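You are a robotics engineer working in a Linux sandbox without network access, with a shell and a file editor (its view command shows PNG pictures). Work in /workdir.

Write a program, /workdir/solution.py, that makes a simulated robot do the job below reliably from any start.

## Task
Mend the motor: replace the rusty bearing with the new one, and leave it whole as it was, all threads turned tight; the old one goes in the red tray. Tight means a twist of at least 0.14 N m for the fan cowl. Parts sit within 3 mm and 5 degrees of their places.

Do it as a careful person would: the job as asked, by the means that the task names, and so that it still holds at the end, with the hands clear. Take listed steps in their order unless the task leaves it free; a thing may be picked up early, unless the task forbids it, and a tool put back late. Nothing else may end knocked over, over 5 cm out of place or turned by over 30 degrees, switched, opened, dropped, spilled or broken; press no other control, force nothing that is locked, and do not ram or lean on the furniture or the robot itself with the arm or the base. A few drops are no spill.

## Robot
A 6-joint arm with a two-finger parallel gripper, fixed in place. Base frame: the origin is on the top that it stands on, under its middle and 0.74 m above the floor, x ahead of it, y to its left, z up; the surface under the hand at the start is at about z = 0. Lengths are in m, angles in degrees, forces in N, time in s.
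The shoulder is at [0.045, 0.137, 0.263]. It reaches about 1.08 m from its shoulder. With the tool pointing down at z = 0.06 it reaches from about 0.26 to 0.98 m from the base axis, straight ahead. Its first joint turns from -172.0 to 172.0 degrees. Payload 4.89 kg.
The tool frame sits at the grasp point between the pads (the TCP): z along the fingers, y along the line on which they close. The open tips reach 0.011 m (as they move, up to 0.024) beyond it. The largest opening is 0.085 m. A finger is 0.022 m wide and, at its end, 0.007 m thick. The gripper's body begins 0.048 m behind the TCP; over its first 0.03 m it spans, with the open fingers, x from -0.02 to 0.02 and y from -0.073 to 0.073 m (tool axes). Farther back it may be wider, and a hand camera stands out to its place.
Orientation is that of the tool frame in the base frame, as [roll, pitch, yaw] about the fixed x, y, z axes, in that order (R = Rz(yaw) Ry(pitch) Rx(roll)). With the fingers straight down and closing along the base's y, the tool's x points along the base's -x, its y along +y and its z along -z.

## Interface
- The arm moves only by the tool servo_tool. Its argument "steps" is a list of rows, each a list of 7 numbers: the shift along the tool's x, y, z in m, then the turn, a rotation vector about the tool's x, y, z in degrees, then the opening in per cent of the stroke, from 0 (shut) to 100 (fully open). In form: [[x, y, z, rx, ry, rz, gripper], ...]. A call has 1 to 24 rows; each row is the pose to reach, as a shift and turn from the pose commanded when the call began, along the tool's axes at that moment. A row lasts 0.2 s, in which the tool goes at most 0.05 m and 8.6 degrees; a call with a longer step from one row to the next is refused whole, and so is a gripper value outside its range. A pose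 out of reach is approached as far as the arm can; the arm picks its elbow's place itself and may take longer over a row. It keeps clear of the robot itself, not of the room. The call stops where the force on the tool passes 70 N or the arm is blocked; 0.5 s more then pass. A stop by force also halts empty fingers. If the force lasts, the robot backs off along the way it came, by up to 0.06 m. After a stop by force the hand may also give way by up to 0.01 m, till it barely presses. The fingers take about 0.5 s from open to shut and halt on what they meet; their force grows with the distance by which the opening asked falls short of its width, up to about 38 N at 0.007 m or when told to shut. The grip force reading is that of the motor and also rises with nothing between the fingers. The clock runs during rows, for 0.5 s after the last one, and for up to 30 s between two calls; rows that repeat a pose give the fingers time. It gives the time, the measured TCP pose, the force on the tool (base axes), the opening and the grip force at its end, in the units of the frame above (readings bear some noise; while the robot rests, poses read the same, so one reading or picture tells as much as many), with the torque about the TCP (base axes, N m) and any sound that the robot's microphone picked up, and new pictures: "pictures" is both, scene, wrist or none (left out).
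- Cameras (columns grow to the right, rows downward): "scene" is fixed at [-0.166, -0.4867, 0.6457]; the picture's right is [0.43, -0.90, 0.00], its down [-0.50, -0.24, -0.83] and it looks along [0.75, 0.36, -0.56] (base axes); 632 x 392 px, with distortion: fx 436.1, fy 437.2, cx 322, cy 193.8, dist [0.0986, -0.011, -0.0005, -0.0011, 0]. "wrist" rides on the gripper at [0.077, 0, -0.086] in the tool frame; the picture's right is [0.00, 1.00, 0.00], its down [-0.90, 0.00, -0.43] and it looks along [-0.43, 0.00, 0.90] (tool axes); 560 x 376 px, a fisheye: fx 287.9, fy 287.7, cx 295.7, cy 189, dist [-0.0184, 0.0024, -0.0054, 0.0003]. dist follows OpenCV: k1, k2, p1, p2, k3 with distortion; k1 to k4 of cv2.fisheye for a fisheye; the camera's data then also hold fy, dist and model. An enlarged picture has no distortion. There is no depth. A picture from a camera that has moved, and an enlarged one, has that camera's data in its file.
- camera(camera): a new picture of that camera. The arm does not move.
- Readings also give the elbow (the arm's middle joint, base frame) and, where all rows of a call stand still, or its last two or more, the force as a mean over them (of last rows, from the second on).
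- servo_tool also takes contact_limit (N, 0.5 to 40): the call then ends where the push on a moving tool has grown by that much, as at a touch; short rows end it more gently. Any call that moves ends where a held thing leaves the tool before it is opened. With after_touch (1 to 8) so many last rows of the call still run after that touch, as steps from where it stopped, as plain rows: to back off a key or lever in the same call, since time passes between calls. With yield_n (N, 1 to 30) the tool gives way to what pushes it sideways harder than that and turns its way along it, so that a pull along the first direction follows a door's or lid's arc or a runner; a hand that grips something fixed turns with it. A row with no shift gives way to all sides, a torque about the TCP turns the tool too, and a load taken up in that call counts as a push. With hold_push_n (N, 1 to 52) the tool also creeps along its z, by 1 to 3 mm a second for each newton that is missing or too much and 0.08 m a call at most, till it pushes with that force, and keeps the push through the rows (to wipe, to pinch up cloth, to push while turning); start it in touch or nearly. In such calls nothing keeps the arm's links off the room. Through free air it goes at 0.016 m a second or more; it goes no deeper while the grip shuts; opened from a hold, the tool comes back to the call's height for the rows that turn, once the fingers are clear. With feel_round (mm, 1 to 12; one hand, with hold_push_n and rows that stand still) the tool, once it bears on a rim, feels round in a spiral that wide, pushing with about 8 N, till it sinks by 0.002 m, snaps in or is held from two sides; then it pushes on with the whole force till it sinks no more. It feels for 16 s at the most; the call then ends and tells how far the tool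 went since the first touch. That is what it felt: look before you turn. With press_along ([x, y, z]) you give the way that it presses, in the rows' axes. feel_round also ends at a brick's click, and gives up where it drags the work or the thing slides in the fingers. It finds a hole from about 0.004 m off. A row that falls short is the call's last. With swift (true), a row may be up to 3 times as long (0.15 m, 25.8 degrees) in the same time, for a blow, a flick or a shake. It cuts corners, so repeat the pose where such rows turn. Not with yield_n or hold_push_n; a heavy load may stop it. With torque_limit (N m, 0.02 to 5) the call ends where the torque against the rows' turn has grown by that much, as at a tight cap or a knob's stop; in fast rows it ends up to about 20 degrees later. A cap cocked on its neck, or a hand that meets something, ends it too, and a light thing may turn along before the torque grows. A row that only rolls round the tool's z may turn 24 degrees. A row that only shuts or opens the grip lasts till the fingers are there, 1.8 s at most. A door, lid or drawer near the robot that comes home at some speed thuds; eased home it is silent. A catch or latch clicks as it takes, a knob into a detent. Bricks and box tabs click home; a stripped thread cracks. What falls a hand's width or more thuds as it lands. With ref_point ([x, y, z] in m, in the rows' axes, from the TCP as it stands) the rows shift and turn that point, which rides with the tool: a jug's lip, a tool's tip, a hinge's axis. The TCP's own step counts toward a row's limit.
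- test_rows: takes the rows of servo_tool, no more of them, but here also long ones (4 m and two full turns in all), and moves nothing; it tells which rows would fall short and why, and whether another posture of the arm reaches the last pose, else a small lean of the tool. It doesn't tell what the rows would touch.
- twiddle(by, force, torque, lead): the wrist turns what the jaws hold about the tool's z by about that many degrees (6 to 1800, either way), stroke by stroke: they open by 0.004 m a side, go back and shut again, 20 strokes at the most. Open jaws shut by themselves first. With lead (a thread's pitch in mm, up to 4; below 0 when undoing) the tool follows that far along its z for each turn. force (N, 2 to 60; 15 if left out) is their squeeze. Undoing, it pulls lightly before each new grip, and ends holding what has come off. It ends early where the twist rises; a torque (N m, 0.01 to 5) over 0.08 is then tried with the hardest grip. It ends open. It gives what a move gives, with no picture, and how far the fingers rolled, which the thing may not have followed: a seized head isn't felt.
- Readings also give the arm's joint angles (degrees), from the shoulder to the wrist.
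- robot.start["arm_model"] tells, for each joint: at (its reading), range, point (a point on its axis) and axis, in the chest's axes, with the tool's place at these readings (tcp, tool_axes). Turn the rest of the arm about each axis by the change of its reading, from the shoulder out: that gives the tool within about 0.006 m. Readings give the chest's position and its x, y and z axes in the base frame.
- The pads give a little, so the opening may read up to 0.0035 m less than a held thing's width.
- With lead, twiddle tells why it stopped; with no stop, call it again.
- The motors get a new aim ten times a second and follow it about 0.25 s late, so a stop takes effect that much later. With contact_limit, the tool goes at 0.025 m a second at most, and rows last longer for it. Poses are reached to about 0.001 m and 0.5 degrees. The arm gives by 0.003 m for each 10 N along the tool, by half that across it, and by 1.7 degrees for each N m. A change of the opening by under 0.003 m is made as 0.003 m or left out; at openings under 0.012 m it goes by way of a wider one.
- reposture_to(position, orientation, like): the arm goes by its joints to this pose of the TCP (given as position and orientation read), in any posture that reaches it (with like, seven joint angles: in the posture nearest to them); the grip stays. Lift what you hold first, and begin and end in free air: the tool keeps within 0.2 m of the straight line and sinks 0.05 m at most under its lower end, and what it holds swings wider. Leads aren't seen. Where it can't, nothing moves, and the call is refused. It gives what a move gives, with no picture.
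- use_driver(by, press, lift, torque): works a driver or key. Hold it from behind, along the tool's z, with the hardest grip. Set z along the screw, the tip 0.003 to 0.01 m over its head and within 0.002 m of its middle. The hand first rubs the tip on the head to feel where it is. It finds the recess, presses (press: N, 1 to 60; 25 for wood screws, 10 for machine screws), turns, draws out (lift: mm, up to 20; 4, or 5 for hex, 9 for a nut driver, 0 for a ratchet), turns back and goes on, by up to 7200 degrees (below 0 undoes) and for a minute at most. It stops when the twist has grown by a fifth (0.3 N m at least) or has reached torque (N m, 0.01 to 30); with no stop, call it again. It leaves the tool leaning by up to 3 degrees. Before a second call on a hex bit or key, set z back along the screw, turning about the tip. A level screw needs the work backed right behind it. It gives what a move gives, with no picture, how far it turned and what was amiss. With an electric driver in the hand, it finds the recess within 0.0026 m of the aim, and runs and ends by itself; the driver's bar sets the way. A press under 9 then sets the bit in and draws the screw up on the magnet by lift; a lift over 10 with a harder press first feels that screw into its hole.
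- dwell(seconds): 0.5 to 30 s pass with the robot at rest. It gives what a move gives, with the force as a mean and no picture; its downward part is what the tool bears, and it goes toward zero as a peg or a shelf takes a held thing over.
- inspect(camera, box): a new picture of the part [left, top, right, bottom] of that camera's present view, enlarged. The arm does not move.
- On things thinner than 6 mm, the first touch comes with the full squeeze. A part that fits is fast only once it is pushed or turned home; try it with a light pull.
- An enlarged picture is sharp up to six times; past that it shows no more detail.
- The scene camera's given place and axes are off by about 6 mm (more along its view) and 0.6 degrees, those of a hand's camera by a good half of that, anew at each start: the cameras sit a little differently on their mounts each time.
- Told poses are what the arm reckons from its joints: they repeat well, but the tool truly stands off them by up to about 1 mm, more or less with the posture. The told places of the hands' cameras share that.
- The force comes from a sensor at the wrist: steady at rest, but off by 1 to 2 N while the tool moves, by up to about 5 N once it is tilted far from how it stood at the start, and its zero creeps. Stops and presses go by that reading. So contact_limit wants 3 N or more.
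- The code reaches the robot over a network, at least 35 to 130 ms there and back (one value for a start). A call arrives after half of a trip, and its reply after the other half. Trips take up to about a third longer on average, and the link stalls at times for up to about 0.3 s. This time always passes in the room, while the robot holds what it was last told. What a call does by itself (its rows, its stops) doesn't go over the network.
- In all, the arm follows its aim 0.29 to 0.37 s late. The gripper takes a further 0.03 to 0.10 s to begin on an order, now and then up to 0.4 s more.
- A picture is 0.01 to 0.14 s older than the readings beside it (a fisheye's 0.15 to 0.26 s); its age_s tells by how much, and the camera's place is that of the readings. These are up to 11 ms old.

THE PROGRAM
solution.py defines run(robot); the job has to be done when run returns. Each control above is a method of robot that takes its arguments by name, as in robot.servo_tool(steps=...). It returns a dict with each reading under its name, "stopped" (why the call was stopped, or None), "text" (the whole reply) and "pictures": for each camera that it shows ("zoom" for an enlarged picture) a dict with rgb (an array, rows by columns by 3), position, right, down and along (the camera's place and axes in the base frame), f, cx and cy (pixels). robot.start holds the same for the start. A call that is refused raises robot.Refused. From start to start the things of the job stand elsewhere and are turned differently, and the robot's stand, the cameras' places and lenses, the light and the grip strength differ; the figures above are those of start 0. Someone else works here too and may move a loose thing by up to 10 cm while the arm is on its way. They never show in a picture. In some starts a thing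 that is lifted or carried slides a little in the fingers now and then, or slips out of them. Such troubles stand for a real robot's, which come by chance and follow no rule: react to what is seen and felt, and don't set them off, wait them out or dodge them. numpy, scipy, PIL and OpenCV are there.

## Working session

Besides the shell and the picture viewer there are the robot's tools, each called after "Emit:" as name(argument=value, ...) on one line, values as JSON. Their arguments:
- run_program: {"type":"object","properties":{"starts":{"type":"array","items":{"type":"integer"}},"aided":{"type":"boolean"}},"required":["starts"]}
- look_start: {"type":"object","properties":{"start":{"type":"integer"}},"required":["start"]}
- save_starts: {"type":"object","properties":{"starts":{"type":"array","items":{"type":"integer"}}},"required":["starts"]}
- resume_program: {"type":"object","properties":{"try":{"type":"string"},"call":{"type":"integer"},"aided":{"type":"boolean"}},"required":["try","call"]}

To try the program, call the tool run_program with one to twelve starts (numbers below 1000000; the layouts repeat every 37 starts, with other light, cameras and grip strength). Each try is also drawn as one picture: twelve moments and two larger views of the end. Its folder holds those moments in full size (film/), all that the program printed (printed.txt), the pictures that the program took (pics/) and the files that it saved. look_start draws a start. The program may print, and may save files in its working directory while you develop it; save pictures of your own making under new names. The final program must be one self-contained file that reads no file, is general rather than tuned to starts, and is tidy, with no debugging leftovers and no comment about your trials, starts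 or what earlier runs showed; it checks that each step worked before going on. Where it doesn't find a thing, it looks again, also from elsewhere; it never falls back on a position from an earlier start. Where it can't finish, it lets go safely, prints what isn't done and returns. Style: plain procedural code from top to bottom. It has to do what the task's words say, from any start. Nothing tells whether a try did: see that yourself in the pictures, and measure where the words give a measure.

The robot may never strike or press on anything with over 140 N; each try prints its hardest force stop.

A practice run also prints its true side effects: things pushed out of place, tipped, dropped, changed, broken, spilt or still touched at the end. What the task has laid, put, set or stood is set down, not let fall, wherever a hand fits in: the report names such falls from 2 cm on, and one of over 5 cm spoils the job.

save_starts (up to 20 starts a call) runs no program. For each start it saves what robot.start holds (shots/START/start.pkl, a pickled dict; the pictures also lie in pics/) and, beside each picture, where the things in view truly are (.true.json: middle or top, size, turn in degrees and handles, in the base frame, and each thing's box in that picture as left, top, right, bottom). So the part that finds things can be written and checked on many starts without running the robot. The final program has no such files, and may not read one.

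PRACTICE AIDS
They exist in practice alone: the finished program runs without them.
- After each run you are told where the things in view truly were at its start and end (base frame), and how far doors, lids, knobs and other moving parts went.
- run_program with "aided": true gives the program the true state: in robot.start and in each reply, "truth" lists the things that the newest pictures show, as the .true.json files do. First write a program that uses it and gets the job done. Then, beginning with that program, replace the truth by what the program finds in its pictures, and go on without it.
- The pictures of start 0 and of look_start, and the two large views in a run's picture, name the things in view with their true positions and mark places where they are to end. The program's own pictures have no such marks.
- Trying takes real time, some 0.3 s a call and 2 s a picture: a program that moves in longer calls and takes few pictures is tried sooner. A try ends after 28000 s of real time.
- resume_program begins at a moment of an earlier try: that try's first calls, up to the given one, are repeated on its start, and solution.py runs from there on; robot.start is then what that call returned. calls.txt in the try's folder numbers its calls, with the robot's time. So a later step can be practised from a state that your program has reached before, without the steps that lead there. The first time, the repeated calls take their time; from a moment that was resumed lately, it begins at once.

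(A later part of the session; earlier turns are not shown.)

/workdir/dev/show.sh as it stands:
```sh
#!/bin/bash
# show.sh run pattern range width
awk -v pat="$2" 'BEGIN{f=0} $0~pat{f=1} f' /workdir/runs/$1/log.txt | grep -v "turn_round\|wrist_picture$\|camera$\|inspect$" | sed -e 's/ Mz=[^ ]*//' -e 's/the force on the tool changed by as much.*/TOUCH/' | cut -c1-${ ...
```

```bash
cd /workdir; for s in 5 6; do echo == $s; grep -n -B14 -A3 "PRINT rusty bearing: it slipped" runs/019_start$s/log.txt | cut -c1-260;  dev/show.sh 019_start$s "PRINT rusty bearing: it slipped" 1,400p 230 | grep "face\|true\|PRINT\|lower\|reach" | head -24; done; echo == 7;  dev/show.sh 019_start7 "PRINT rusty bearing: it slipped" 1,400p 230 | grep "face\|true\|PRINT\|lower\|reach" | head -20
```

```text
== 5
694-537 take>pull_off t=1680.2 p=[0.4999, -0.2142, 0.1342] o=[-179.9, 0.1, -83.1] F=[0.9, 0.5, -16.1] Mz=-0.03 w=0.0296 j6=-138.8 
695-      true rusty bearing [0.5, -0.215, 0.115] tilt 0
696-538 take>pull_off t=1681.8 p=[0.5, -0.2144, 0.1369] o=[-179.9, 0.1, -83.1] F=[1.4, 0.4, -16.6] Mz=-0.01 w=0.0296 j6=-138.9 
697-      true rusty bearing [0.5, -0.215, 0.118] tilt 0
698-539 take>pull_off t=1683.3 p=[0.4998, -0.2144, 0.1398] o=[-179.9, 0.1, -83.1] F=[1.0, 0.5, -16.6] Mz=-0.02 w=0.0296 j6=-138.8 
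699-      true rusty bearing [0.5, -0.215, 0.12] tilt 0
700-540 take>pull_off t=1684.8 p=[0.5, -0.2144, 0.148] o=[-179.9, 0.0, -83.1] F=[0.0, 0.5, -0.8] Mz=-0.01 w=0.0296 j6=-138.8 
701-      true rusty bearing [0.5, -0.215, 0.128] tilt 0
702-541 take>rise t=1687.2 p=[0.5, -0.2143, 0.1757] o=[-179.9, 0.0, -83.1] F=[0.1, 0.5, -0.6] Mz=-0.02 w=0.0296 j6=-138.8 
703-      true rusty bearing [0.5, -0.215, 0.156] tilt 0
704-542 take>rise t=1688.7 p=[0.5002, -0.2144, 0.2104] o=[-179.9, 0.0, -83.1] F=[0.0, 0.8, -0.9] Mz=0.0 w=0.0296 j6=-138.8 
705-      true rusty bearing [0.5, -0.215, 0.189] tilt 0
706-543 find_tray>viewpoints>go_over t=1691.7 p=[0.2891, -0.2825, 0.2098] o=[-179.7, 0.2, -103.3] F=[0.6, 0.9, -0.2] Mz=0.01 w=0.0 j6=-149.5 heard: thud | stopped in row 12: the held thing left the tool; the commanded pose is now the measured one
707-      true rusty bearing [0.217, -0.262, 0.009] tilt 4
708:PRINT rusty bearing: it slipped out of the fingers
709-544 relax t=1693.0 p=[0.2891, -0.2825, 0.2098] o=[-179.8, 0.2, -103.3] F=[0.2, 1.1, -0.1] Mz=0.02 w=0.0 j6=-149.4 
710-      true rusty bearing [0.219, -0.26, 0.009] tilt 0
711-545 relax>open_to t=1694.6 p=[0.2891, -0.2825, 0.2097] o=[-179.8, 0.2, -103.3] F=[0.1, 0.7, 0.0] Mz=0.01 w=0.0147 j6=-149.4 
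PRINT rusty bearing: it slipped out of the fingers
      true rusty bearing [0.219, -0.26, 0.009] tilt 0
      face rusty bearing [ 0.2197 -0.259   0.0111] share 0.82 tilt 2.3 OK
      face rusty bearing [ 0.219  -0.2603  0.0126] share 0.92 tilt 0.9 OK
557 take>grasp>lower t=1721.1 p=[0.2188, -0.2608, 0.0497] o=[-179.9, -0.1, -54.5] F=[0.6, 0.3, 1.7] w=0.0547 j6=149.7 stopped in row 8: TOUCH
PRINT rusty bearing: the fingers do not go down round it
      face rusty bearing [ 0.2199 -0.2603  0.0128] share 0.85 tilt 0.2 OK
      face rusty bearing [ 0.2192 -0.2602  0.0132] share 0.93 tilt 1.0 OK
574 take>grasp>lower t=1771.8 p=[0.2193, -0.2606, 0.0499] o=[-180.0, 0.1, -9.6] F=[0.0, 1.1, 2.0] w=0.0547 j6=105.2 stopped in row 8: TOUCH
PRINT rusty bearing: the fingers do not go down round it
      face rusty bearing [ 0.2197 -0.2605  0.0129] share 0.89 tilt 0.3 OK
      face rusty bearing [ 0.2189 -0.2605  0.0126] share 0.92 tilt 0.7 OK
592 take>grasp>lower t=1828.6 p=[0.2184, -0.2605, 0.0496] o=[179.9, 0.1, -99.8] F=[0.5, 0.2, 0.8] w=0.0547 j6=-164.9 stopped in row 8: TOUCH
PRINT rusty bearing: the fingers do not go down round it
      face rusty bearing [ 0.2196 -0.2608  0.013 ] share 0.88 tilt 0.3 OK
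      face rusty bearing [ 0.2191 -0.2608  0.013 ] share 0.93 tilt 0.5 OK
608 take>grasp>lower t=1872.5 p=[0.2193, -0.2611, 0.0501] o=[180.0, 0.0, 35.3] F=[0.2, 1.0, 0.4] w=0.0547 j6=60.1 stopped in row 8: TOUCH
PRINT rusty bearing: the fingers do not go down round it
      face rusty bearing [ 0.2195 -0.2607  0.0129] share 0.84 tilt 0.4 OK
      face rusty bearing [ 0.2188 -0.2606  0.0128] share 0.92 tilt 0.7 OK
624 take>grasp>lower t=1911.6 p=[0.2185, -0.2602, 0.0499] o=[179.9, 0.0, -54.6] F=[0.6, 0.6, 0.7] w=0.0547 j6=150.0 stopped in row 8: TOUCH
PRINT rusty bearing: the fingers do not go down round it
      face rusty bearing [ 0.2193 -0.2608  0.0127] share 0.88 tilt 0.2 OK
      face rusty bearing [ 0.2186 -0.2608  0.0128] share 0.94 tilt 0.7 OK
== 6
165-116 take>pull_off t=293.8 p=[0.3429, -0.4351, 0.1503] o=[179.9, 0.2, -128.4] F=[0.1, -0.1, -0.5] Mz=0.01 w=0.0295 j6=-123.5 
166-      true rusty bearing [0.343, -0.435, 0.132] tilt 0
167-117 take>rise t=296.0 p=[0.343, -0.4351, 0.1757] o=[179.9, 0.2, -128.4] F=[0.2, -0.4, -0.7] Mz=-0.02 w=0.0295 j6=-123.5 
168-      true rusty bearing [0.343, -0.435, 0.157] tilt 0
169-118 take>rise t=297.5 p=[0.343, -0.435, 0.21] o=[179.9, 0.2, -128.4] F=[0.1, 0.0, -1.0] Mz=0.01 w=0.0295 j6=-123.5 
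170-      true rusty bearing [0.343, -0.435, 0.191] tilt 0
171-119 find_tray>viewpoints>go_over t=300.6 p=[0.1911, -0.3355, 0.2097] o=[179.9, 0.2, -128.4] F=[0.6, -0.6, -0.3] Mz=0.01 w=0.0295 j6=-142.1 
172-      true rusty bearing [0.191, -0.336, 0.191] tilt 0
173-120 scrap>find_tray>wrist_picture camera
174-121 scrap>reachable test_rows every row is in reach
175-122 scrap>set_down>go_over t=302.6 p=[0.1545, -0.2813, 0.2104] o=[179.9, 0.2, -128.4] F=[0.5, -0.6, -0.4] Mz=0.0 w=0.0295 j6=-149.8 
176-      true rusty bearing [0.155, -0.281, 0.192] tilt 0
177-123 scrap>set_down>go_over t=304.3 p=[0.1547, -0.2813, 0.1829] o=[179.9, 0.2, -128.4] F=[0.2, -0.3, 0.3] Mz=0.01 w=0.0 j6=-149.8 heard: thud | stopped in row 3: the held thing left the tool; the commanded pose is now the measured one
178-      true rusty bearing [0.114, -0.278, 0.015] tilt 29
179:PRINT rusty bearing: it slipped out of the fingers
180-124 relax t=305.6 p=[0.1547, -0.2811, 0.1826] o=[179.9, 0.2, -128.4] F=[0.2, -0.3, 0.1] Mz=0.02 w=0.0 j6=-149.8 
181-      true rusty bearing [0.102, -0.279, 0.009] tilt 0
182-125 relax>open_to t=307.1 p=[0.1547, -0.2811, 0.1826] o=[179.9, 0.2, -128.4] F=[0.2, -0.4, 0.4] Mz=0.01 w=0.0149 j6=-149.8 
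PRINT rusty bearing: it slipped out of the fingers
      true rusty bearing [0.102, -0.279, 0.009] tilt 0
      face rusty bearing [ 0.1018 -0.2798  0.0131] share 0.8 tilt 1.0 OK
      face rusty bearing [ 0.1027 -0.279   0.0126] share 0.77 tilt 0.7 OK
137 take>grasp>lower t=326.9 p=[0.1025, -0.2791, 0.0499] o=[180.0, -0.2, -139.6] F=[-0.1, -0.1, 1.9] w=0.0548 j6=-150.0 stopped in row 8: TOUCH
PRINT rusty bearing: the fingers do not go down round it
      face rusty bearing [ 0.1016 -0.2797  0.0129] share 0.77 tilt 1.0 OK
      face rusty bearing [ 0.1026 -0.2784  0.0125] share 0.78 tilt 0.7 OK
153 take>grasp>lower t=368.1 p=[0.1023, -0.2785, 0.0501] o=[-179.9, 0.0, -94.6] F=[0.9, -0.2, 1.1] w=0.0548 j6=164.8 stopped in row 8: TOUCH
PRINT rusty bearing: the fingers do not go down round it
      face rusty bearing [ 0.1017 -0.2793  0.0122] share 0.78 tilt 1.4 OK
      face rusty bearing [ 0.1023 -0.2786  0.0125] share 0.78 tilt 0.7 OK
169 take>grasp>lower t=409.7 p=[0.102, -0.2786, 0.0617] o=[180.0, -0.1, 175.3] F=[0.3, 0.0, 0.4] w=0.0548 j6=-105.0 out of reach, approached as far as the arm can: row 4 (row 4: the arm would meet the robot's body; short by 0.006 
PRINT Stopped: the arm cannot go where it has to. Not done: scrap the rusty bearing, refit the new bearing, refit the end shield, refit the fan, refit the fan cowl
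== 7
PRINT rusty bearing: it slipped out of the fingers
      face rusty bearing [ 0.1606 -0.682   0.0089] share 1.0 tilt 0.3 OK
      face rusty bearing [ 0.1602 -0.6818  0.0092] share 0.98 tilt 0.3 OK
160 take>grasp>lower t=373.7 p=[0.1586, -0.6855, 0.0295] o=[179.8, 14.8, -123.0] F=[0.1, -0.5, 1.0] w=0.0552 j6=-153.2 stopped in row 13: TOUCH
PRINT rusty bearing: the fingers do not go down round it
      face rusty bearing [ 0.1595 -0.6009  0.1101] share 0.45 tilt 1.1 NONE
      face rusty bearing [ 0.1605 -0.682   0.0091] share 1.0 tilt 0.2 OK
      face rusty bearing [ 0.1602 -0.6817  0.0091] share 0.99 tilt 0.4 OK
186 take>grasp>lower t=439.3 p=[0.1606, -0.6852, 0.0268] o=[179.9, 15.3, -78.0] F=[-0.7, -0.2, 0.6] w=0.0552 j6=167.0 stopped in row 14: TOUCH
PRINT rusty bearing: the fingers do not go down round it
      face rusty bearing [ 0.1664 -0.5996  0.1215] share 0.49 tilt 6.7 NONE
      face rusty bearing [ 0.1606 -0.6823  0.0091] share 1.0 tilt 0.1 OK
      face rusty bearing [ 0.1602 -0.6818  0.0092] share 0.99 tilt 0.4 OK
208 take>grasp>lower t=490.6 p=[0.1568, -0.683, 0.0319] o=[179.9, 14.9, -167.9] F=[0.3, 1.3, 1.0] w=0.0552 j6=-110.9 stopped in row 13: TOUCH
PRINT rusty bearing: the fingers do not go down round it
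      face rusty bearing [ 0.1658 -0.5995  0.1227] share 0.52 tilt 10.6 NONE
      face rusty bearing [ 0.1605 -0.6818  0.009 ] share 0.99 tilt 0.1 OK
      face rusty bearing [ 0.1603 -0.6817  0.0091] share 0.98 tilt 0.3 OK
233 take>grasp>lower t=552.0 p=[0.1631, -0.6841, 0.0318] o=[179.9, 14.7, -32.8] F=[-0.4, -0.2, 0.4] w=0.0552 j6=125.4 stopped in row 12: TOUCH
PRINT rusty bearing: the fingers do not go down round it
```

```bash
cd /workdir; ls; ls dev; cat dev/mk.sh; cat dev/show.sh; wc -l dev/main.py; sed -n 1,330p dev/main.py
```

```text
__pycache__
dev
pics
runs
shots
solution.py
start0
aided.py
build.sh
data.py
delta.pkl
e1.py
e2.py
e3.py
e4.py
e5.py
e6.py
e7.py
e8.py
exp1.py
exp3.py
lib.py
main.py
main_v1.py
mk.sh
mont.py
ortho0.py
pk.py
pr.sh
show.sh
sign.py
t1.py
t10.py
t2.py
t3.py
t4.py
t5.py
t6.py
t7.py
t8.py
t9.py
vision.py
wrap.py
#!/bin/bash
cat /workdir/dev/main.py /workdir/dev/wrap.py | sed "s/__INJECT__/${1:-0}/" > /workdir/solution.py; python -m py_compile /workdir/solution.py
#!/bin/bash
# show.sh run pattern range width
awk -v pat="$2" 'BEGIN{f=0} $0~pat{f=1} f' /workdir/runs/$1/log.txt | grep -v "turn_round\|wrist_picture$\|camera$\|inspect$" | sed -e 's/ Mz=[^ ]*//' -e 's/the force on the tool changed by as much.*/TOUCH/' | cut -c1-${4:-200} | sed -n "$3"
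928 dev/main.py
"""Replace the rusty rear bearing of a small upright motor.

The cowl is unscrewed, the fan, the end shield and the old bearing are pulled off the shaft, and
the motor is built up again round the new bearing. Every part is found by the concentric rings on
its upper face. Lengths are in m, angles in degrees, forces in N.
"""
from collections import namedtuple
from types import SimpleNamespace

import cv2
import numpy as np
from scipy import ndimage
from scipy.optimize import least_squares
from scipy.spatial.transform import Rotation

# seat: height of the part's underside on the motor; reach: TCP above that underside in a grip;
# press_gap: opening to press it home with; rings, under: radii of the edges on its two faces.
Part = namedtuple("Part", "name width height seat reach press_gap rings under")
COWL = Part("fan cowl", 0.056, 0.056, 0.088, 0.040, None,
            (0.028, 0.0236, 0.0196, 0.01755, 0.01355, 0.01155), (0.0278, 0.0263))
FAN = Part("fan", 0.046, 0.014, 0.122, 0.0235, 0.014, (0.02305, 0.02095, 0.00825, 0.00405), (0.0233, 0.004))
SHIELD = Part("end shield", 0.050, 0.023, 0.096, 0.0235, 0.019, (0.01945, 0.00575), (0.025, 0.0229))
OLD = Part("rusty bearing", 0.030, 0.009, 0.106, 0.0225, None, *[(0.015, 0.01245, 0.0077, 0.005)] * 2)
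NEW = Part("new bearing", 0.030, 0.009, 0.106, 0.0245, 0.014, *[(0.0144, 0.0124, 0.00755, 0.0057)] * 2)

# top: middle of a part's upper face; normal: the way in which that face looks.
Pose = namedtuple("Pose", "top normal")

SHAFT_TIP = 0.138
COWL_TOP = COWL.seat + COWL.height
COWL_TWIST = 0.25
TRAY_FLOOR = 0.004
SIGN_DISTANCE = 0.43  # the sign over the bench's back edge hangs this far behind the motor
CARRY_HEIGHT, SURVEY_HEIGHT, SIGN_CLEARANCE = 0.21, 0.36, 0.58

STROKE = 0.085
FINGERTIP = 0.0242  # the nearly shut fingers end this far beyond the TCP
BASE_AXIS = np.array([0.06, 0.0])
SHOULDER_OFFSET = 0.1335
UP = np.array([0.0, 0.0, 1.0])
LEAN_CAMERA_UP, LEAN_CAMERA_DOWN = 78, -48  # how far the hand can lean close over the bench
UPRIGHT = 8  # a part that leans less than this is taken as standing
LEAST_SHARE = 0.55  # of a face's rings that have to be seen
TRIES = 8

arm = SimpleNamespace()  # the robot, its last reading and the pose commanded to it
bench = SimpleNamespace()  # what has been found on the bench so far


class Unfinished(Exception):
    """The job cannot go on."""


class Retry(Exception):
    """The part is not where or as it should be and has to be taken afresh."""


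# ---------------------------------------------------------------- pictures

def project(pic, points):
    """Pixels of points of the base frame."""
    axes = np.array([pic["right"], pic["down"], pic["along"]])
    local = (np.asarray(points, float) - pic["position"]) @ axes.T
    x, y = np.moveaxis(local[..., :2] / np.maximum(local[..., 2:], 1e-6), -1, 0)
    radius = np.maximum(np.hypot(x, y), 1e-9)
    if pic.get("model") == "fisheye":
        angle = np.arctan(radius)
        scale = angle * np.polyval([*pic["dist"][::-1], 1], angle**2) / radius
        u, v = x * scale, y * scale
    else:
        k1, k2, p1, p2, k3 = pic.get("dist", [0] * 5)
        scale = np.polyval([k3, k2, k1, 1], radius**2)
        u = x * scale + 2 * p1 * x * y + p2 * (radius**2 + 2 * x * x)
        v = y * scale + 2 * p2 * x * y + p1 * (radius**2 + 2 * y * y)
    pixels = np.stack([pic["cx"] + pic["f"] * u, pic["cy"] + pic.get("fy", pic["f"]) * v], -1)
    return np.where((radius < 1.6)[..., None], pixels, -9.0)


def colours(pic, points):
    """Colours seen at an array of points; NaN outside the picture."""
    pixels = project(pic, points).astype(np.float32)
    rgb = cv2.remap(pic["rgb"].astype(np.float32), pixels.reshape(len(pixels), -1, 2), None,
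                    cv2.INTER_LINEAR, borderValue=(np.nan,) * 3)
    return rgb.reshape(*pixels.shape[:-1], 3)


def smoothed(pic):
    return dict(pic, rgb=cv2.GaussianBlur(pic["rgb"], (5, 5), 0.9))


def is_green(rgb):
    red, green, blue = np.moveaxis(rgb, -1, 0)
    return (green**2 > 1.25 * (red + 2) * (blue + 2)) & (green > 0.93 * np.maximum(red, blue))


def is_red(rgb):
    red, green, blue = np.moveaxis(rgb, -1, 0)
    return (red > 1.7 * np.maximum(green, blue) + 8) & (green < 1.35 * blue + 6)


def level_grid(centre, span, pitch):
    ticks = np.arange(-int(span / pitch), int(span / pitch) + 1) * pitch
    x, y = np.meshgrid(ticks, ticks, indexing="ij")
    return np.stack([x, y, np.zeros_like(x)], -1) + centre


def circle(radius, count=72):
    angles = np.linspace(0, 2 * np.pi, count, endpoint=False)
    return radius * np.stack([np.cos(angles), np.sin(angles), np.zeros(count)], -1)


def unit(vector):
    return vector / (np.linalg.norm(vector) + 1e-12)


def angle(first, second):
    return np.degrees(np.arctan2(np.linalg.norm(np.cross(first, second)), first @ second))


def tipping(start, end):
    """The shortest rotation that takes one direction to another."""
    return Rotation.from_rotvec(angle(start, end) * unit(np.cross(start, end)), degrees=True)


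def tilt(pose):
    return angle(pose.normal, UP)


def best(scores, grid):
    return scores.max(), grid.reshape(-1, 3)[scores.argmax()]


def peaks(scores, grid, count, apart, least=0):
    """The best points of a scored grid, at some distance from each other."""
    for _ in range(count):
        score, point = best(scores, grid)
        if score > least:
            yield point
        scores = np.where(np.linalg.norm(grid - point, axis=-1) < apart, 0, scores)


def motor_candidates(pic):
    """Places where a black cylinder seems to stand over a dark plate on the green bench."""
    pic = smoothed(pic)
    grid = level_grid(np.zeros(3), 0.85, 0.005)
    toward = (pic["position"] - grid) * [1, 1, 0]
    toward /= np.linalg.norm(toward, axis=-1, keepdims=True) + 1e-9
    across = np.cross(UP, toward)
    level = np.median(pic["rgb"][is_green(pic["rgb"].astype(float))][:, 1])

    def sample(offsets):
        return np.stack([colours(pic, grid + a * toward + b * across + z * UP) for a, b, z in offsets])

    def dark(rgb, limit):
        return ((rgb.max(-1) < limit * level) & ~is_green(rgb)).mean(0)

    cowl = sample([(0, b, z) for b in (-0.02, 0, 0.02) for z in (0.095, 0.115, 0.135)])
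    beside = sample([(0, -0.04, 0.12), (0, 0.04, 0.12), (-0.04, 0, COWL_TOP)])
    plate = sample([p + 0.01 * UP for p in circle(0.046, 8) if p[0] > -0.01])
    around = sample([p for p in circle(0.1, 16) if p[0] > -0.01])
    scores = 2 * dark(cowl, 0.75) + 1 - dark(beside, 0.75) + dark(plate, 1.3) + is_green(around).mean(0)
    in_reach = np.abs(np.linalg.norm(grid, axis=-1) - 0.58) < 0.27
    return [point[:2] for point in peaks(ndimage.gaussian_filter(scores, 1) * in_reach, grid, 3, 0.08)]


def red_tray(pic, near, span):
    """Middle of the largest broad red patch, or None."""
    grid = level_grid([*near, 0.02], span, 0.002)
    red = ndimage.binary_fill_holes(is_red(colours(smoothed(pic), grid)))
    labels, count = ndimage.label(ndimage.binary_opening(red, iterations=10))
    if not count:
        return None
    patch = labels == 1 + np.bincount(labels.ravel())[1:].argmax()
    return grid[patch].mean(0)[:2] if patch.sum() * 0.002**2 > 0.004 else None


def ring_scores(pic, radii, centre, normal, span, pitch):
    """For each point of a grid on a plane, how well edges run round it at the radii (up to 1)."""
    flat = level_grid(np.zeros(3), span + max(radii), pitch)
    grid = centre + flat @ tipping(UP, normal).as_matrix().T
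    view = cv2.GaussianBlur(np.log(colours(pic, grid) + 12), (5, 5), 0.9)
    slope = np.nan_to_num(np.gradient(view, axis=0) + 1j * np.gradient(view, axis=1))
    edges = (slope**2).sum(-1) / ((np.abs(slope) ** 2).sum(-1) + 0.006)
    offsets = level_grid(np.zeros(3), max(radii) + 2 * pitch, pitch) @ [1, 1j, 0]
    bands = [np.clip(1 - np.abs(np.abs(offsets) - radius) / pitch, 0, 1) for radius in radii]
    kernel = np.mean([band / band.sum() for band in bands], 0) * np.exp(2j * np.angle(offsets))
    scores = cv2.filter2D(edges.real, -1, kernel.real) + cv2.filter2D(edges.imag, -1, kernel.imag)
    return np.where(np.abs(flat).max(-1) <= span, scores, 0), grid


def best_rings(pic, radii, centre, normal, span, rises, pitch):
    """Score and middle of the best rings on several parallel planes."""
    trials = [best(*ring_scores(pic, radii, centre + rise * normal, normal, span, pitch)) for rise in rises]
    return max(trials, key=lambda trial: trial[0])


def fit_rings(pic, radii, centre, normal):
    """Fit concentric circles to the edges near them: centre, normal and share of them seen."""
    spokes = np.tile(circle(1.0), (len(radii), 1))
    sizes = np.repeat(radii, len(spokes) // len(radii))
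    first, plane = np.array([*centre, 0, 0]), tipping(UP, normal)

    def lean(values):
        return plane * Rotation.from_rotvec([*values[3:], 0])

    def misfit(values, rays, wanted):
        axis = lean(values).apply(UP)
        hits = pic["position"] + rays * ((values[:3] - pic["position"]) @ axis / (rays @ axis))[:, None]
        prior = (values - first) * [0.02, 0.02, 0.02, 0.002, 0.002]
        return np.r_[np.linalg.norm(hits - values[:3], axis=1) - wanted, prior]

    values = first
    for window in (0.0014, 0.001, 0.0007):
        lengths = sizes[:, None] + np.arange(-window, window, 0.00005)
        lines = values[:3] + lean(values).apply(spokes)[:, None] * lengths[..., None]
        profile = cv2.GaussianBlur(np.log(colours(pic, lines) + 12), (9, 1), 2)
        contrast = np.nan_to_num(np.linalg.norm(profile[:, 8:] - profile[:, :-8], axis=-1))
        edge = contrast.argmax(1)
        sharp = (contrast.max(1) > 0.06) & (edge > 0) & (edge < contrast.shape[1] - 1)
        rays = lines[np.arange(len(lines)), edge + 4][sharp] - pic["position"]
        fit = least_squares(misfit, values, args=(rays, sizes[sharp]), loss="cauchy", f_scale=0.00015,
                            x_scale=[0.001] * 3 + [0.03] * 2)
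        values = fit.x
    return values[:3], lean(values).apply(UP), (np.abs(fit.fun[:-5]) < 0.0003).sum() / len(sizes)


def face_fits(pic, part, upper, centre, normal):
    """Tell apart, by their colour and by the fan's blades, the faces whose rings are alike."""
    inner, outer = (np.nan_to_num(colours(pic, centre + tipping(UP, normal).apply(circle(radius, 144))))
                    for radius in (0.01, 0.016))
    red, green, blue = np.median(inner, 0)
    bladed = np.abs(np.diff(np.log(outer[:, 1] + 12))).mean() > 0.075
    if part in (OLD, NEW):
        return (blue > 1.35 * max(red, green)) == (part is NEW)
    if part is COWL:
        return green < 130
    if part is FAN and upper:
        return bladed
    return not bladed and green > 70 and blue < 1.5 * red and green < 1.3 * red


def pose_in(pic, part, guess, span, rises):
    """A part's pose near a guessed one, from the face turned to the camera, and the share seen."""
    side = np.sign(guess.normal @ (pic["position"] - guess.top))
    radii, depth = (part.rings, 0) if side > 0 else (part.under, part.height)
    score, centre = best_rings(pic, radii, guess.top - depth * guess.normal, side * guess.normal, span, rises, 0.0005)
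    centre, outward, share = fit_rings(pic, radii, centre, side * guess.normal)
    if score < 0.3 or not face_fits(pic, part, side > 0, centre, outward):
        share = 0
    return Pose(centre + depth * side * outward, side * outward), share


def above_bench(part, pose):
    lowest = pose.top[2] - part.height * max(0, pose.normal[2]) - part.width / 2 * np.hypot(*pose.normal[:2])
    return lowest > -0.006


def likely_poses(pic, part, near):
    """The poses round a point, however tilted, that suit one picture best."""
    sight = unit(pic["position"] - near)
    ways = np.vstack([circle(np.sin(lean), int(1 + 42 * np.sin(lean))) + np.cos(lean) * UP
                      for lean in np.radians([0, 10, 20, 30, 40, 90])])
    for radii, depth, side in ((part.rings, 0, 1), (part.under, part.height, -1)):
        trials = [(*best_rings(pic, radii, near, way, 0.03, np.arange(-4, 5) * 0.009, 0.001), way)
                  for way in ways[ways @ sight > 0.25]]
        for _, centre, way in sorted(trials, key=lambda trial: -trial[0])[:5]:
            pose, share = pose_in(pic, part, Pose(centre - depth * way, side * way), 0.003, (-0.004, 0, 0.004))
            if share > 0.4 and above_bench(part, pose):
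                yield pose


def shares_seen(pics, part, pose):
    """How much of a part in a given pose each picture shows, the best first."""
    fits = [pose_in(pic, part, pose, 0.006, (-0.003, 0, 0.003)) for pic in pics]
    return sorted((share * (angle(seen.normal, pose.normal) < 10) for seen, share in fits), reverse=True)


# ---------------------------------------------------------------- the arm

def call(control, **arguments):
    arm.reading = getattr(arm.robot, control)(**arguments)
    arm.snapped |= "snap" in arm.reading["text"]
    return arm.reading


def measured_place():
    return np.array(arm.reading["position"], float)


def measured_turn():
    return Rotation.from_euler("xyz", arm.reading["orientation"], degrees=True)


def adopt_measured_pose():
    arm.place, arm.turn = measured_place(), measured_turn()


def push():
    """Force with which the hand presses down."""
    return arm.reading["wrist_force"][2]


def first_joint(place):
    x, y = place[:2] - BASE_AXIS
    return np.degrees(np.arctan2(y, x) - np.arcsin(min(1, SHOULDER_OFFSET / np.hypot(x, y))))


def at_ease(xy, nearest=0.36, farthest=0.83):
    """The nearest place at which the arm is neither folded back nor stretched out."""
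    distance = np.linalg.norm(xy - BASE_AXIS)
    return BASE_AXIS + (xy - BASE_AXIS) * np.clip(distance, nearest, farthest) / distance


def pointing_down(place, roll):
    """The fingers straight down at a place, with the last joint at the given angle."""
    return Rotation.from_euler("xyz", [180, 0, 180 + first_joint(place) - roll], degrees=True)


def camera_toward(place, way, limit=170):
    """The fingers straight down, the camera on the given side as far as the last joint allows."""
    roll = first_joint(place) - np.degrees(np.arctan2(-way[1], -way[0]))
    return pointing_down(place, np.clip((roll + 180) % 360 - 180, -limit, limit))


def working_turn(xy):
    """Keep the camera's side of the hand away from the leaflet, or from the motor when beside it."""
    outward = xy - bench.motor
    return camera_toward(xy, outward if 0.02 < np.linalg.norm(outward) < 0.16 else bench.front, 150)
```

```bash
cd /workdir; sed -n 330,700p dev/main.py
```

```text
def leaning(xy, way, lean):
    """The hand leaning back in a direction, the camera on top for a positive lean, else below."""
    return camera_toward(xy, way if lean < 0 else -way) * Rotation.from_euler("y", lean, degrees=True)


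def straightened(turn):
    return tipping(turn.apply(UP), -UP) * turn


def path_to(place, turn):
    """Shift and swing to a pose in the tool's axes, rolling the way round that the wrist can."""
    swing = (arm.turn.inv() * turn).as_rotvec(degrees=True)
    roll = arm.reading["joint angles"][-1] + swing[2] + first_joint(place) - first_joint(arm.place)
    if abs(roll) > 180 and abs(swing[2]) > 20:
        swing *= 1 - 360 / np.linalg.norm(swing)
    return arm.turn.inv().apply(place - arm.place), swing


def move(place=None, turn=None, step=0.04, **options):
    """Go straight to a pose and let the arm settle; return whether a touch ended the move."""
    place = arm.place if place is None else np.array(place, float)
    turn = arm.turn if turn is None else turn
    for _ in range(20):
        shift, swing = path_to(place, turn)
        count = int(max(1, np.ceil(np.linalg.norm(shift) / step - 0.01), np.ceil(np.linalg.norm(swing) / 8)))
        shares = np.minimum(np.arange(1, min(count + 2, 22) + 1) / count, 1)
        rows = [[*(share * shift).tolist(), *(share * swing).tolist(), arm.opening] for share in shares]
        reading = call("servo_tool", steps=rows, **options)
        stop, way, done = reading["stopped"] or "", arm.turn.apply(shift), shares[-1]
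        if "measured one" in stop:
            adopt_measured_pose()
        else:
            if stop:
                done = np.clip((measured_place() - arm.place) @ way / (way @ way + 1e-12), 0, 1)
            arm.place = arm.place + done * way
            arm.turn = arm.turn * Rotation.from_rotvec(done * swing, degrees=True)
        if "out of reach" in reading["text"] or "passed its limit" in stop or "blocked" in stop:
            adopt_measured_pose()
            raise Unfinished("the arm cannot go where it has to")
        if arm.held and abs(reading["grip_width"] - arm.held.width) > 0.005:
            bench.seen[arm.held], arm.held = measured_place()[:2], None
            raise Retry("it slipped out of the fingers")
        if "left the tool" not in stop and (stop or done == 1):
            return bool(stop)
    raise Unfinished("a move does not come to its end")


def at_height(z):
    return np.array([*arm.place[:2], z])


def rise(z, step=0.02):
    if arm.place[2] < z:
        move(at_height(z), step=step)


def lower(z, step=0.005):
    """Go down feeling for a touch; return whether there was one."""
    return move(at_height(z), step=step, contact_limit=4)


def open_to(width):
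    arm.opening = float(min(100, 100 * width / STROKE))
    arm.held = None
    move()


def go_over(xy, z, turn=None):
    """Cross at a safe height with the fingers down, then come down to z over a place."""
    turn = working_turn(xy) if turn is None else turn
    height = max(z, arm.place[2])
    if np.linalg.norm(xy - arm.place[:2]) < 0.02 and (arm.turn.inv() * turn).magnitude() < 0.2:
        move([*xy, height], turn)
    else:
        height = max(height, CARRY_HEIGHT)
        rise(CARRY_HEIGHT if np.linalg.norm(arm.place[:2] - BASE_AXIS) < 0.4 else height)
        if angle(arm.turn.apply(UP), -UP) > 5:
            move(turn=straightened(arm.turn))
        move([*xy, height], straightened(turn), step=0.02 if arm.held else 0.04)
    if np.linalg.norm(measured_place() - arm.place) > 0.0012 or (measured_turn().inv() * turn).magnitude() > 0.012:
        adopt_measured_pose()
        move([*xy, height], turn)
    if height > z + 0.001 and move([*xy, z], step=0.01, contact_limit=6):
        rise(CARRY_HEIGHT)
        raise Retry("something is in the way")


def reachable(place, turn):
    shift, swing = path_to(np.array(place), turn)
    reply = arm.robot.test_rows(steps=[[*shift.tolist(), *swing.tolist(), arm.opening]])
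    return "short" not in reply["text"]


# ---------------------------------------------------------------- looking

def corrected(pic):
    return dict(pic, position=pic["position"] + measured_turn().apply(arm.camera_error))


def wrist_picture():
    return corrected(arm.robot.camera(camera="wrist")["pictures"]["wrist"])


def close_up(point, radius):
    """An enlarged wrist picture of the surroundings of a point."""
    start = arm.robot.start
    lens = start["pictures"]["wrist"]
    since = measured_turn() * Rotation.from_euler("xyz", start["orientation"], degrees=True).inv()
    lens = dict(lens, position=measured_place() + since.apply(lens["position"] - start["position"]),
                **{axis: since.apply(lens[axis]) for axis in ("right", "down", "along")})
    size = np.array(lens["rgb"].shape[1::-1])
    half = int(np.clip(lens["f"] * radius / np.linalg.norm(point - lens["position"]), 20, size.min() / 2))
    middle = np.clip(project(lens, point), half, size - half).astype(int)
    reply = arm.robot.inspect(camera="wrist", box=[*(middle - half).tolist(), *(middle + half).tolist()])
    return corrected(reply["pictures"]["zoom"])


def look_at(part, top, span=0.012, rises=(-0.005, 0, 0.005)):
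    """The pose of a part that a close-up shows about upright with its top near a point, or None."""
    guess = Pose(np.array(top, float), UP)
    pose, share = pose_in(close_up(guess.top, part.width / 2 + span + 0.005), part, guess, span, rises)
    return pose if share >= LEAST_SHARE and above_bench(part, pose) else None


def on_shaft(pose):
    return np.linalg.norm(pose.top[:2] - bench.motor) < 0.005 and tilt(pose) < 20


def look_on_motor(part):
    """The part's pose if it is on the shaft, at its seat or above it."""
    top = part.seat + part.height
    go_over(bench.motor, max(0.19, top + 0.06))
    pose = look_at(part, [*bench.motor, top + 0.008], rises=np.arange(-0.008, 0.013, 0.004))
    return pose if pose and on_shaft(pose) else None


def look_in_hand(part):
    """The pose of the part between the fingers."""
    guess = measured_place() + (part.height - part.reach) * UP
    return look_at(part, guess, 0.008, (-0.008, -0.004, 0, 0.004))


def look_around(part):
    """The part's pose, seen from close by, if it stands anywhere in the wrist camera's view."""
    below = np.array([*arm.place[:2], part.height + 0.002])
    scores, grid = ring_scores(wrist_picture(), part.rings, below, UP, 0.33, 0.001)
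    for point in peaks(scores, grid, 3, 0.02, 0.33):
        pose = look_at(part, point)
        if pose:
            go_over(pose.top[:2], pose.top[2] + 0.06)
            return look_at(part, pose.top)
    return None


def examine(part, point):
    """The share that two views show of the part, however it lies near a point, and its pose."""
    pics, poses = [], []
    for way in circle(1, 8)[:, :2]:
        xy = at_ease(point[:2] + 0.6 * (CARRY_HEIGHT - point[2]) * way)
        if (xy - bench.motor) @ bench.front > -0.02:
            go_over(xy, CARRY_HEIGHT, camera_toward(xy, way))
            pics.append(close_up(point, 0.06))
            poses += likely_poses(pics[-1], part, point)
    rated = [(shares_seen(pics, part, pose) + [0], pose) for pose in poses]
    shares, pose = max(rated, key=lambda trial: sum(trial[0]), default=([0, 0], None))
    return shares[1], pose


def turn_round(near):
    """Stand high over a place three ways, so that the bench all round it can be seen."""
    xy = at_ease(near, 0.42, 0.78)
    for roll in (-120, 0, 120):
        go_over(xy, SURVEY_HEIGHT, pointing_down(xy, roll))
        yield


def viewpoints(near):
    """Go to ever more places from which the bench round a point can be seen."""
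    go_over(at_ease(near), CARRY_HEIGHT)
    yield
    yield from turn_round(bench.motor)
    for side in (0.25, -0.25):
        yield from turn_round(bench.motor + 0.15 * bench.front + side * bench.along)


def survey():
    return [smoothed(wrist_picture()) for _ in turn_round(bench.motor)]


def changed_places():
    """The motor's top and the places on the bench that no longer look as they did at first."""
    grid = level_grid([*bench.motor, 0.015], 0.45, 0.003)
    changed = False
    for first, now in zip(bench.at_first, survey()):
        change = np.log((colours(now, grid) + 12) / (colours(first, grid) + 12))
        changed |= np.linalg.norm(change - np.nanmedian(change, (0, 1)), axis=-1) > 0.3
    offsets = grid[..., :2] - bench.motor
    changed &= (offsets @ bench.front > -0.08) & (np.linalg.norm(offsets, axis=-1) > 0.05)
    blots = ndimage.gaussian_filter(1.0 * ndimage.binary_opening(changed), 4)
    return [np.array([*bench.motor, SHAFT_TIP]), *(spot + 0.01 * UP for spot in peaks(blots, grid, 10, 0.05, 0.2))]


def search_bench(part):
    """The pose of a loose part: it is looked for standing first, then lying in any way."""
    for _ in viewpoints(bench.seen[part]):
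        pose = look_around(part)
        if pose:
            return pose
    trials = []
    for point in changed_places():
        trials.append(examine(part, point))
        share, pose = max(trials, key=lambda trial: trial[0])
        if share > 0.72:
            break
    if share < LEAST_SHARE:
        raise Unfinished(f"the {part.name} is nowhere to be seen")
    return pose


def find_tray():
    """Stand over the red tray and note its middle."""
    for _ in viewpoints(bench.tray):
        for _ in range(3):
            middle = red_tray(wrist_picture(), arm.place[:2], 0.35)
            if middle is None:
                break
            bench.tray = middle
            if np.linalg.norm(at_ease(middle) - arm.place[:2]) < 0.03:
                return
            go_over(at_ease(middle), CARRY_HEIGHT)
    raise Unfinished("the red tray is nowhere to be seen")


def room_round(free, pitch):
    """For each point of a grid, the distance to the nearest one that is not free."""
    return pitch * ndimage.distance_transform_edt(np.pad(ndimage.median_filter(free, 3), 1))[1:-1, 1:-1]


def handy(grid):
    """Which points of a grid lie well in front of the motor and in easy reach."""
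    return (((grid[..., :2] - bench.motor) @ bench.front > 0.12)
            & (np.abs(np.linalg.norm(grid[..., :2] - BASE_AXIS, axis=-1) - 0.6) < 0.23))


def free_spot():
    """A place on the bare bench with room for a part and the fingers."""
    for side in (0, 0.12, -0.12):
        xy = at_ease(bench.motor + 0.23 * bench.front + side * bench.along)
        go_over(xy, CARRY_HEIGHT)
        grid = level_grid([*xy, 0], 0.3, 0.004)
        room = room_round(is_green(colours(smoothed(wrist_picture()), grid)), 0.004)
        distance = np.linalg.norm(grid[..., :2] - bench.motor, axis=-1)
        usable = handy(grid) & (room > 0.06) & (distance > 0.21)
        if usable.any():
            return best((1 + np.minimum(room, 0.08) - 0.2 * distance) * usable, grid)[1][:2]
    raise Unfinished("there is no free place on the bench")


def can_lean(spot, way):
    """Whether the arm can lay the hand down from a place in a direction, its own joints well up."""
    wrist = spot + 0.24 * way
    aside = (np.degrees(np.arctan2(way[1], way[0])) - first_joint(wrist) + 180) % 360 - 180
    return way @ bench.front > 0.4 and 35 < abs(aside) < 80 and 0.42 < np.linalg.norm(wrist - BASE_AXIS) < 0.8


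def turning_place():
    """A place on the bare bench and a direction from it in which the hand has room to lie down."""
    grid = level_grid([*bench.motor, 0], 0.9, 0.005)
    bare = np.any([is_green(colours(pic, grid)) for pic in survey()], 0)
    outline = cv2.convexHull(cv2.findNonZero(bare.astype(np.uint8)))
    beyond = cv2.fillConvexPoly(np.zeros(bare.shape, np.uint8), outline, 1) == 0
    clearance = room_round(bare | beyond, 0.005)

    def merit(spot, way):
        lane = (spot + np.outer(np.arange(0, 0.31, 0.02), way) - grid[0, 0, :2]) / 0.005
        room = ndimage.map_coordinates(clearance, lane.T, order=0).min()
        return min(room, 0.1) - 0.1 * np.linalg.norm(spot - bench.motor)

    spots = grid[handy(grid) & (room_round(bare, 0.005) > 0.07)][::7, :2]
    options = [(spot, way) for spot in spots for way in circle(1, 24)[:, :2] if can_lean(spot, way)]
    if not options:
        raise Unfinished("there is no room on the bench to turn a part over")
    return max(options, key=lambda option: merit(*option))


# ---------------------------------------------------------------- finding the motor

def approach(xy):
    """Bring the hand from its start to high over a place, keeping hand and upper arm off the sign."""
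    here, z = arm.place[:2], arm.place[2]
    outward = unit(here - BASE_AXIS)
    behind = (xy - here) @ bench.front - SIGN_DISTANCE
    if behind > 0:
        aside = here - np.clip(0.12 - behind, 0, 0.04) * bench.front
        way = [[*aside, z], [*aside, max(z, min(z + 0.12, 0.5))],
               [*at_ease(aside, 0, 0.49), SIGN_CLEARANCE], [*at_ease(xy, 0, 0.49), SIGN_CLEARANCE]]
    else:
        outward -= min(0, outward @ bench.front) * bench.front
        way = [[*(here + max(0, 0.45 - np.linalg.norm(here - BASE_AXIS)) * outward), z]]
    for place in [*way, [*xy, SURVEY_HEIGHT]]:
        if move(place, step=0.02, contact_limit=8):
            raise Unfinished("the way to the motor is blocked")


def calibrate(guess):
    """Find the motor's axis and the wrist camera's offset from three views of the cowl."""
    blocks, tops = [], []
    for roll in (120, 0, -120):
        go_over(guess, CARRY_HEIGHT, pointing_down(guess, roll))
        pose = look_at(COWL, [*guess, COWL_TOP], 0.016, (-0.008, -0.004, 0, 0.004, 0.008))
        if not pose:
            return False
        blocks.append(np.hstack([-measured_turn().as_matrix(), np.eye(3)[:, :2]]))
        tops.append(pose.top - COWL_TOP * UP)
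    blocks, tops = np.vstack(blocks), np.concatenate(tops)
    answer = np.linalg.lstsq(blocks, tops, rcond=None)[0]
    if np.abs(blocks @ answer - tops).max() > 0.0015:
        return False
    arm.camera_error += answer[:3]
    bench.motor = answer[3:]
    return True


def find_motor():
    """Pick the motor and the red tray out of the scene picture, then measure from close by."""
    for attempt in range(3):
        scene = arm.robot.camera(camera="scene")["pictures"]["scene"]
        for guess in motor_candidates(scene):
            bench.tray = red_tray(scene, guess, 0.35)
            if bench.tray is None:
                continue
            bench.motor, bench.along = guess, unit(guess - bench.tray)
            bench.front = np.array([bench.along[1], -bench.along[0]])
            approach(guess)
            go_over(guess, SURVEY_HEIGHT - 0.04, pointing_down(guess, 120))
            pose = look_at(COWL, [*guess, COWL_TOP], 0.06, (-0.007, 0, 0.007))
            if pose and calibrate(pose.top[:2]):
                return
            rise(SURVEY_HEIGHT)
        move(at_height(0.45 + 0.08 * attempt), step=0.02, contact_limit=8)
    raise Unfinished("the motor is nowhere to be seen")


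# ---------------------------------------------------------------- handling the parts

def gripping_turn(pose):
    """How to hold the hand to take a loose part across its width; another way after each miss."""
    xy = pose.top[:2]
    way = working_turn(xy).apply([1, 0, 0])
    if not 25 < tilt(pose) < 155:
        way = Rotation.from_euler("z", (0, 45, -45, 90)[arm.misses % 4], degrees=True).apply(way)
    elif way @ pose.normal < 0 and (xy - bench.motor) @ bench.front < 0.15:
        way = -pose.normal
    else:
        way = pose.normal
    beside_motor = pose.top[2] < COWL.seat and np.linalg.norm(xy - bench.motor) < 0.09
    return leaning(xy, way, -15) if beside_motor else camera_toward(xy, way)


def grasp(part, pose, turn):
    """Lower the open fingers round a part, see that it is still there and shut them."""
    middle = pose.top - part.height / 2 * pose.normal
    z = max(FINGERTIP, middle[2] + part.reach - part.height / 2 - 0.008 * np.hypot(*pose.normal[:2]))
    arm.misses += 1
    open_to(part.width + 0.025)
    go_over(middle[:2] - 0.012 * turn.apply(UP)[:2], z + 0.045, turn)
    if lower(z, step=0.004):
        raise Retry("the fingers do not go down round it")
    if tilt(pose) < UPRIGHT:
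        there = look_at(part, pose.top, 0.008, (0,))
```

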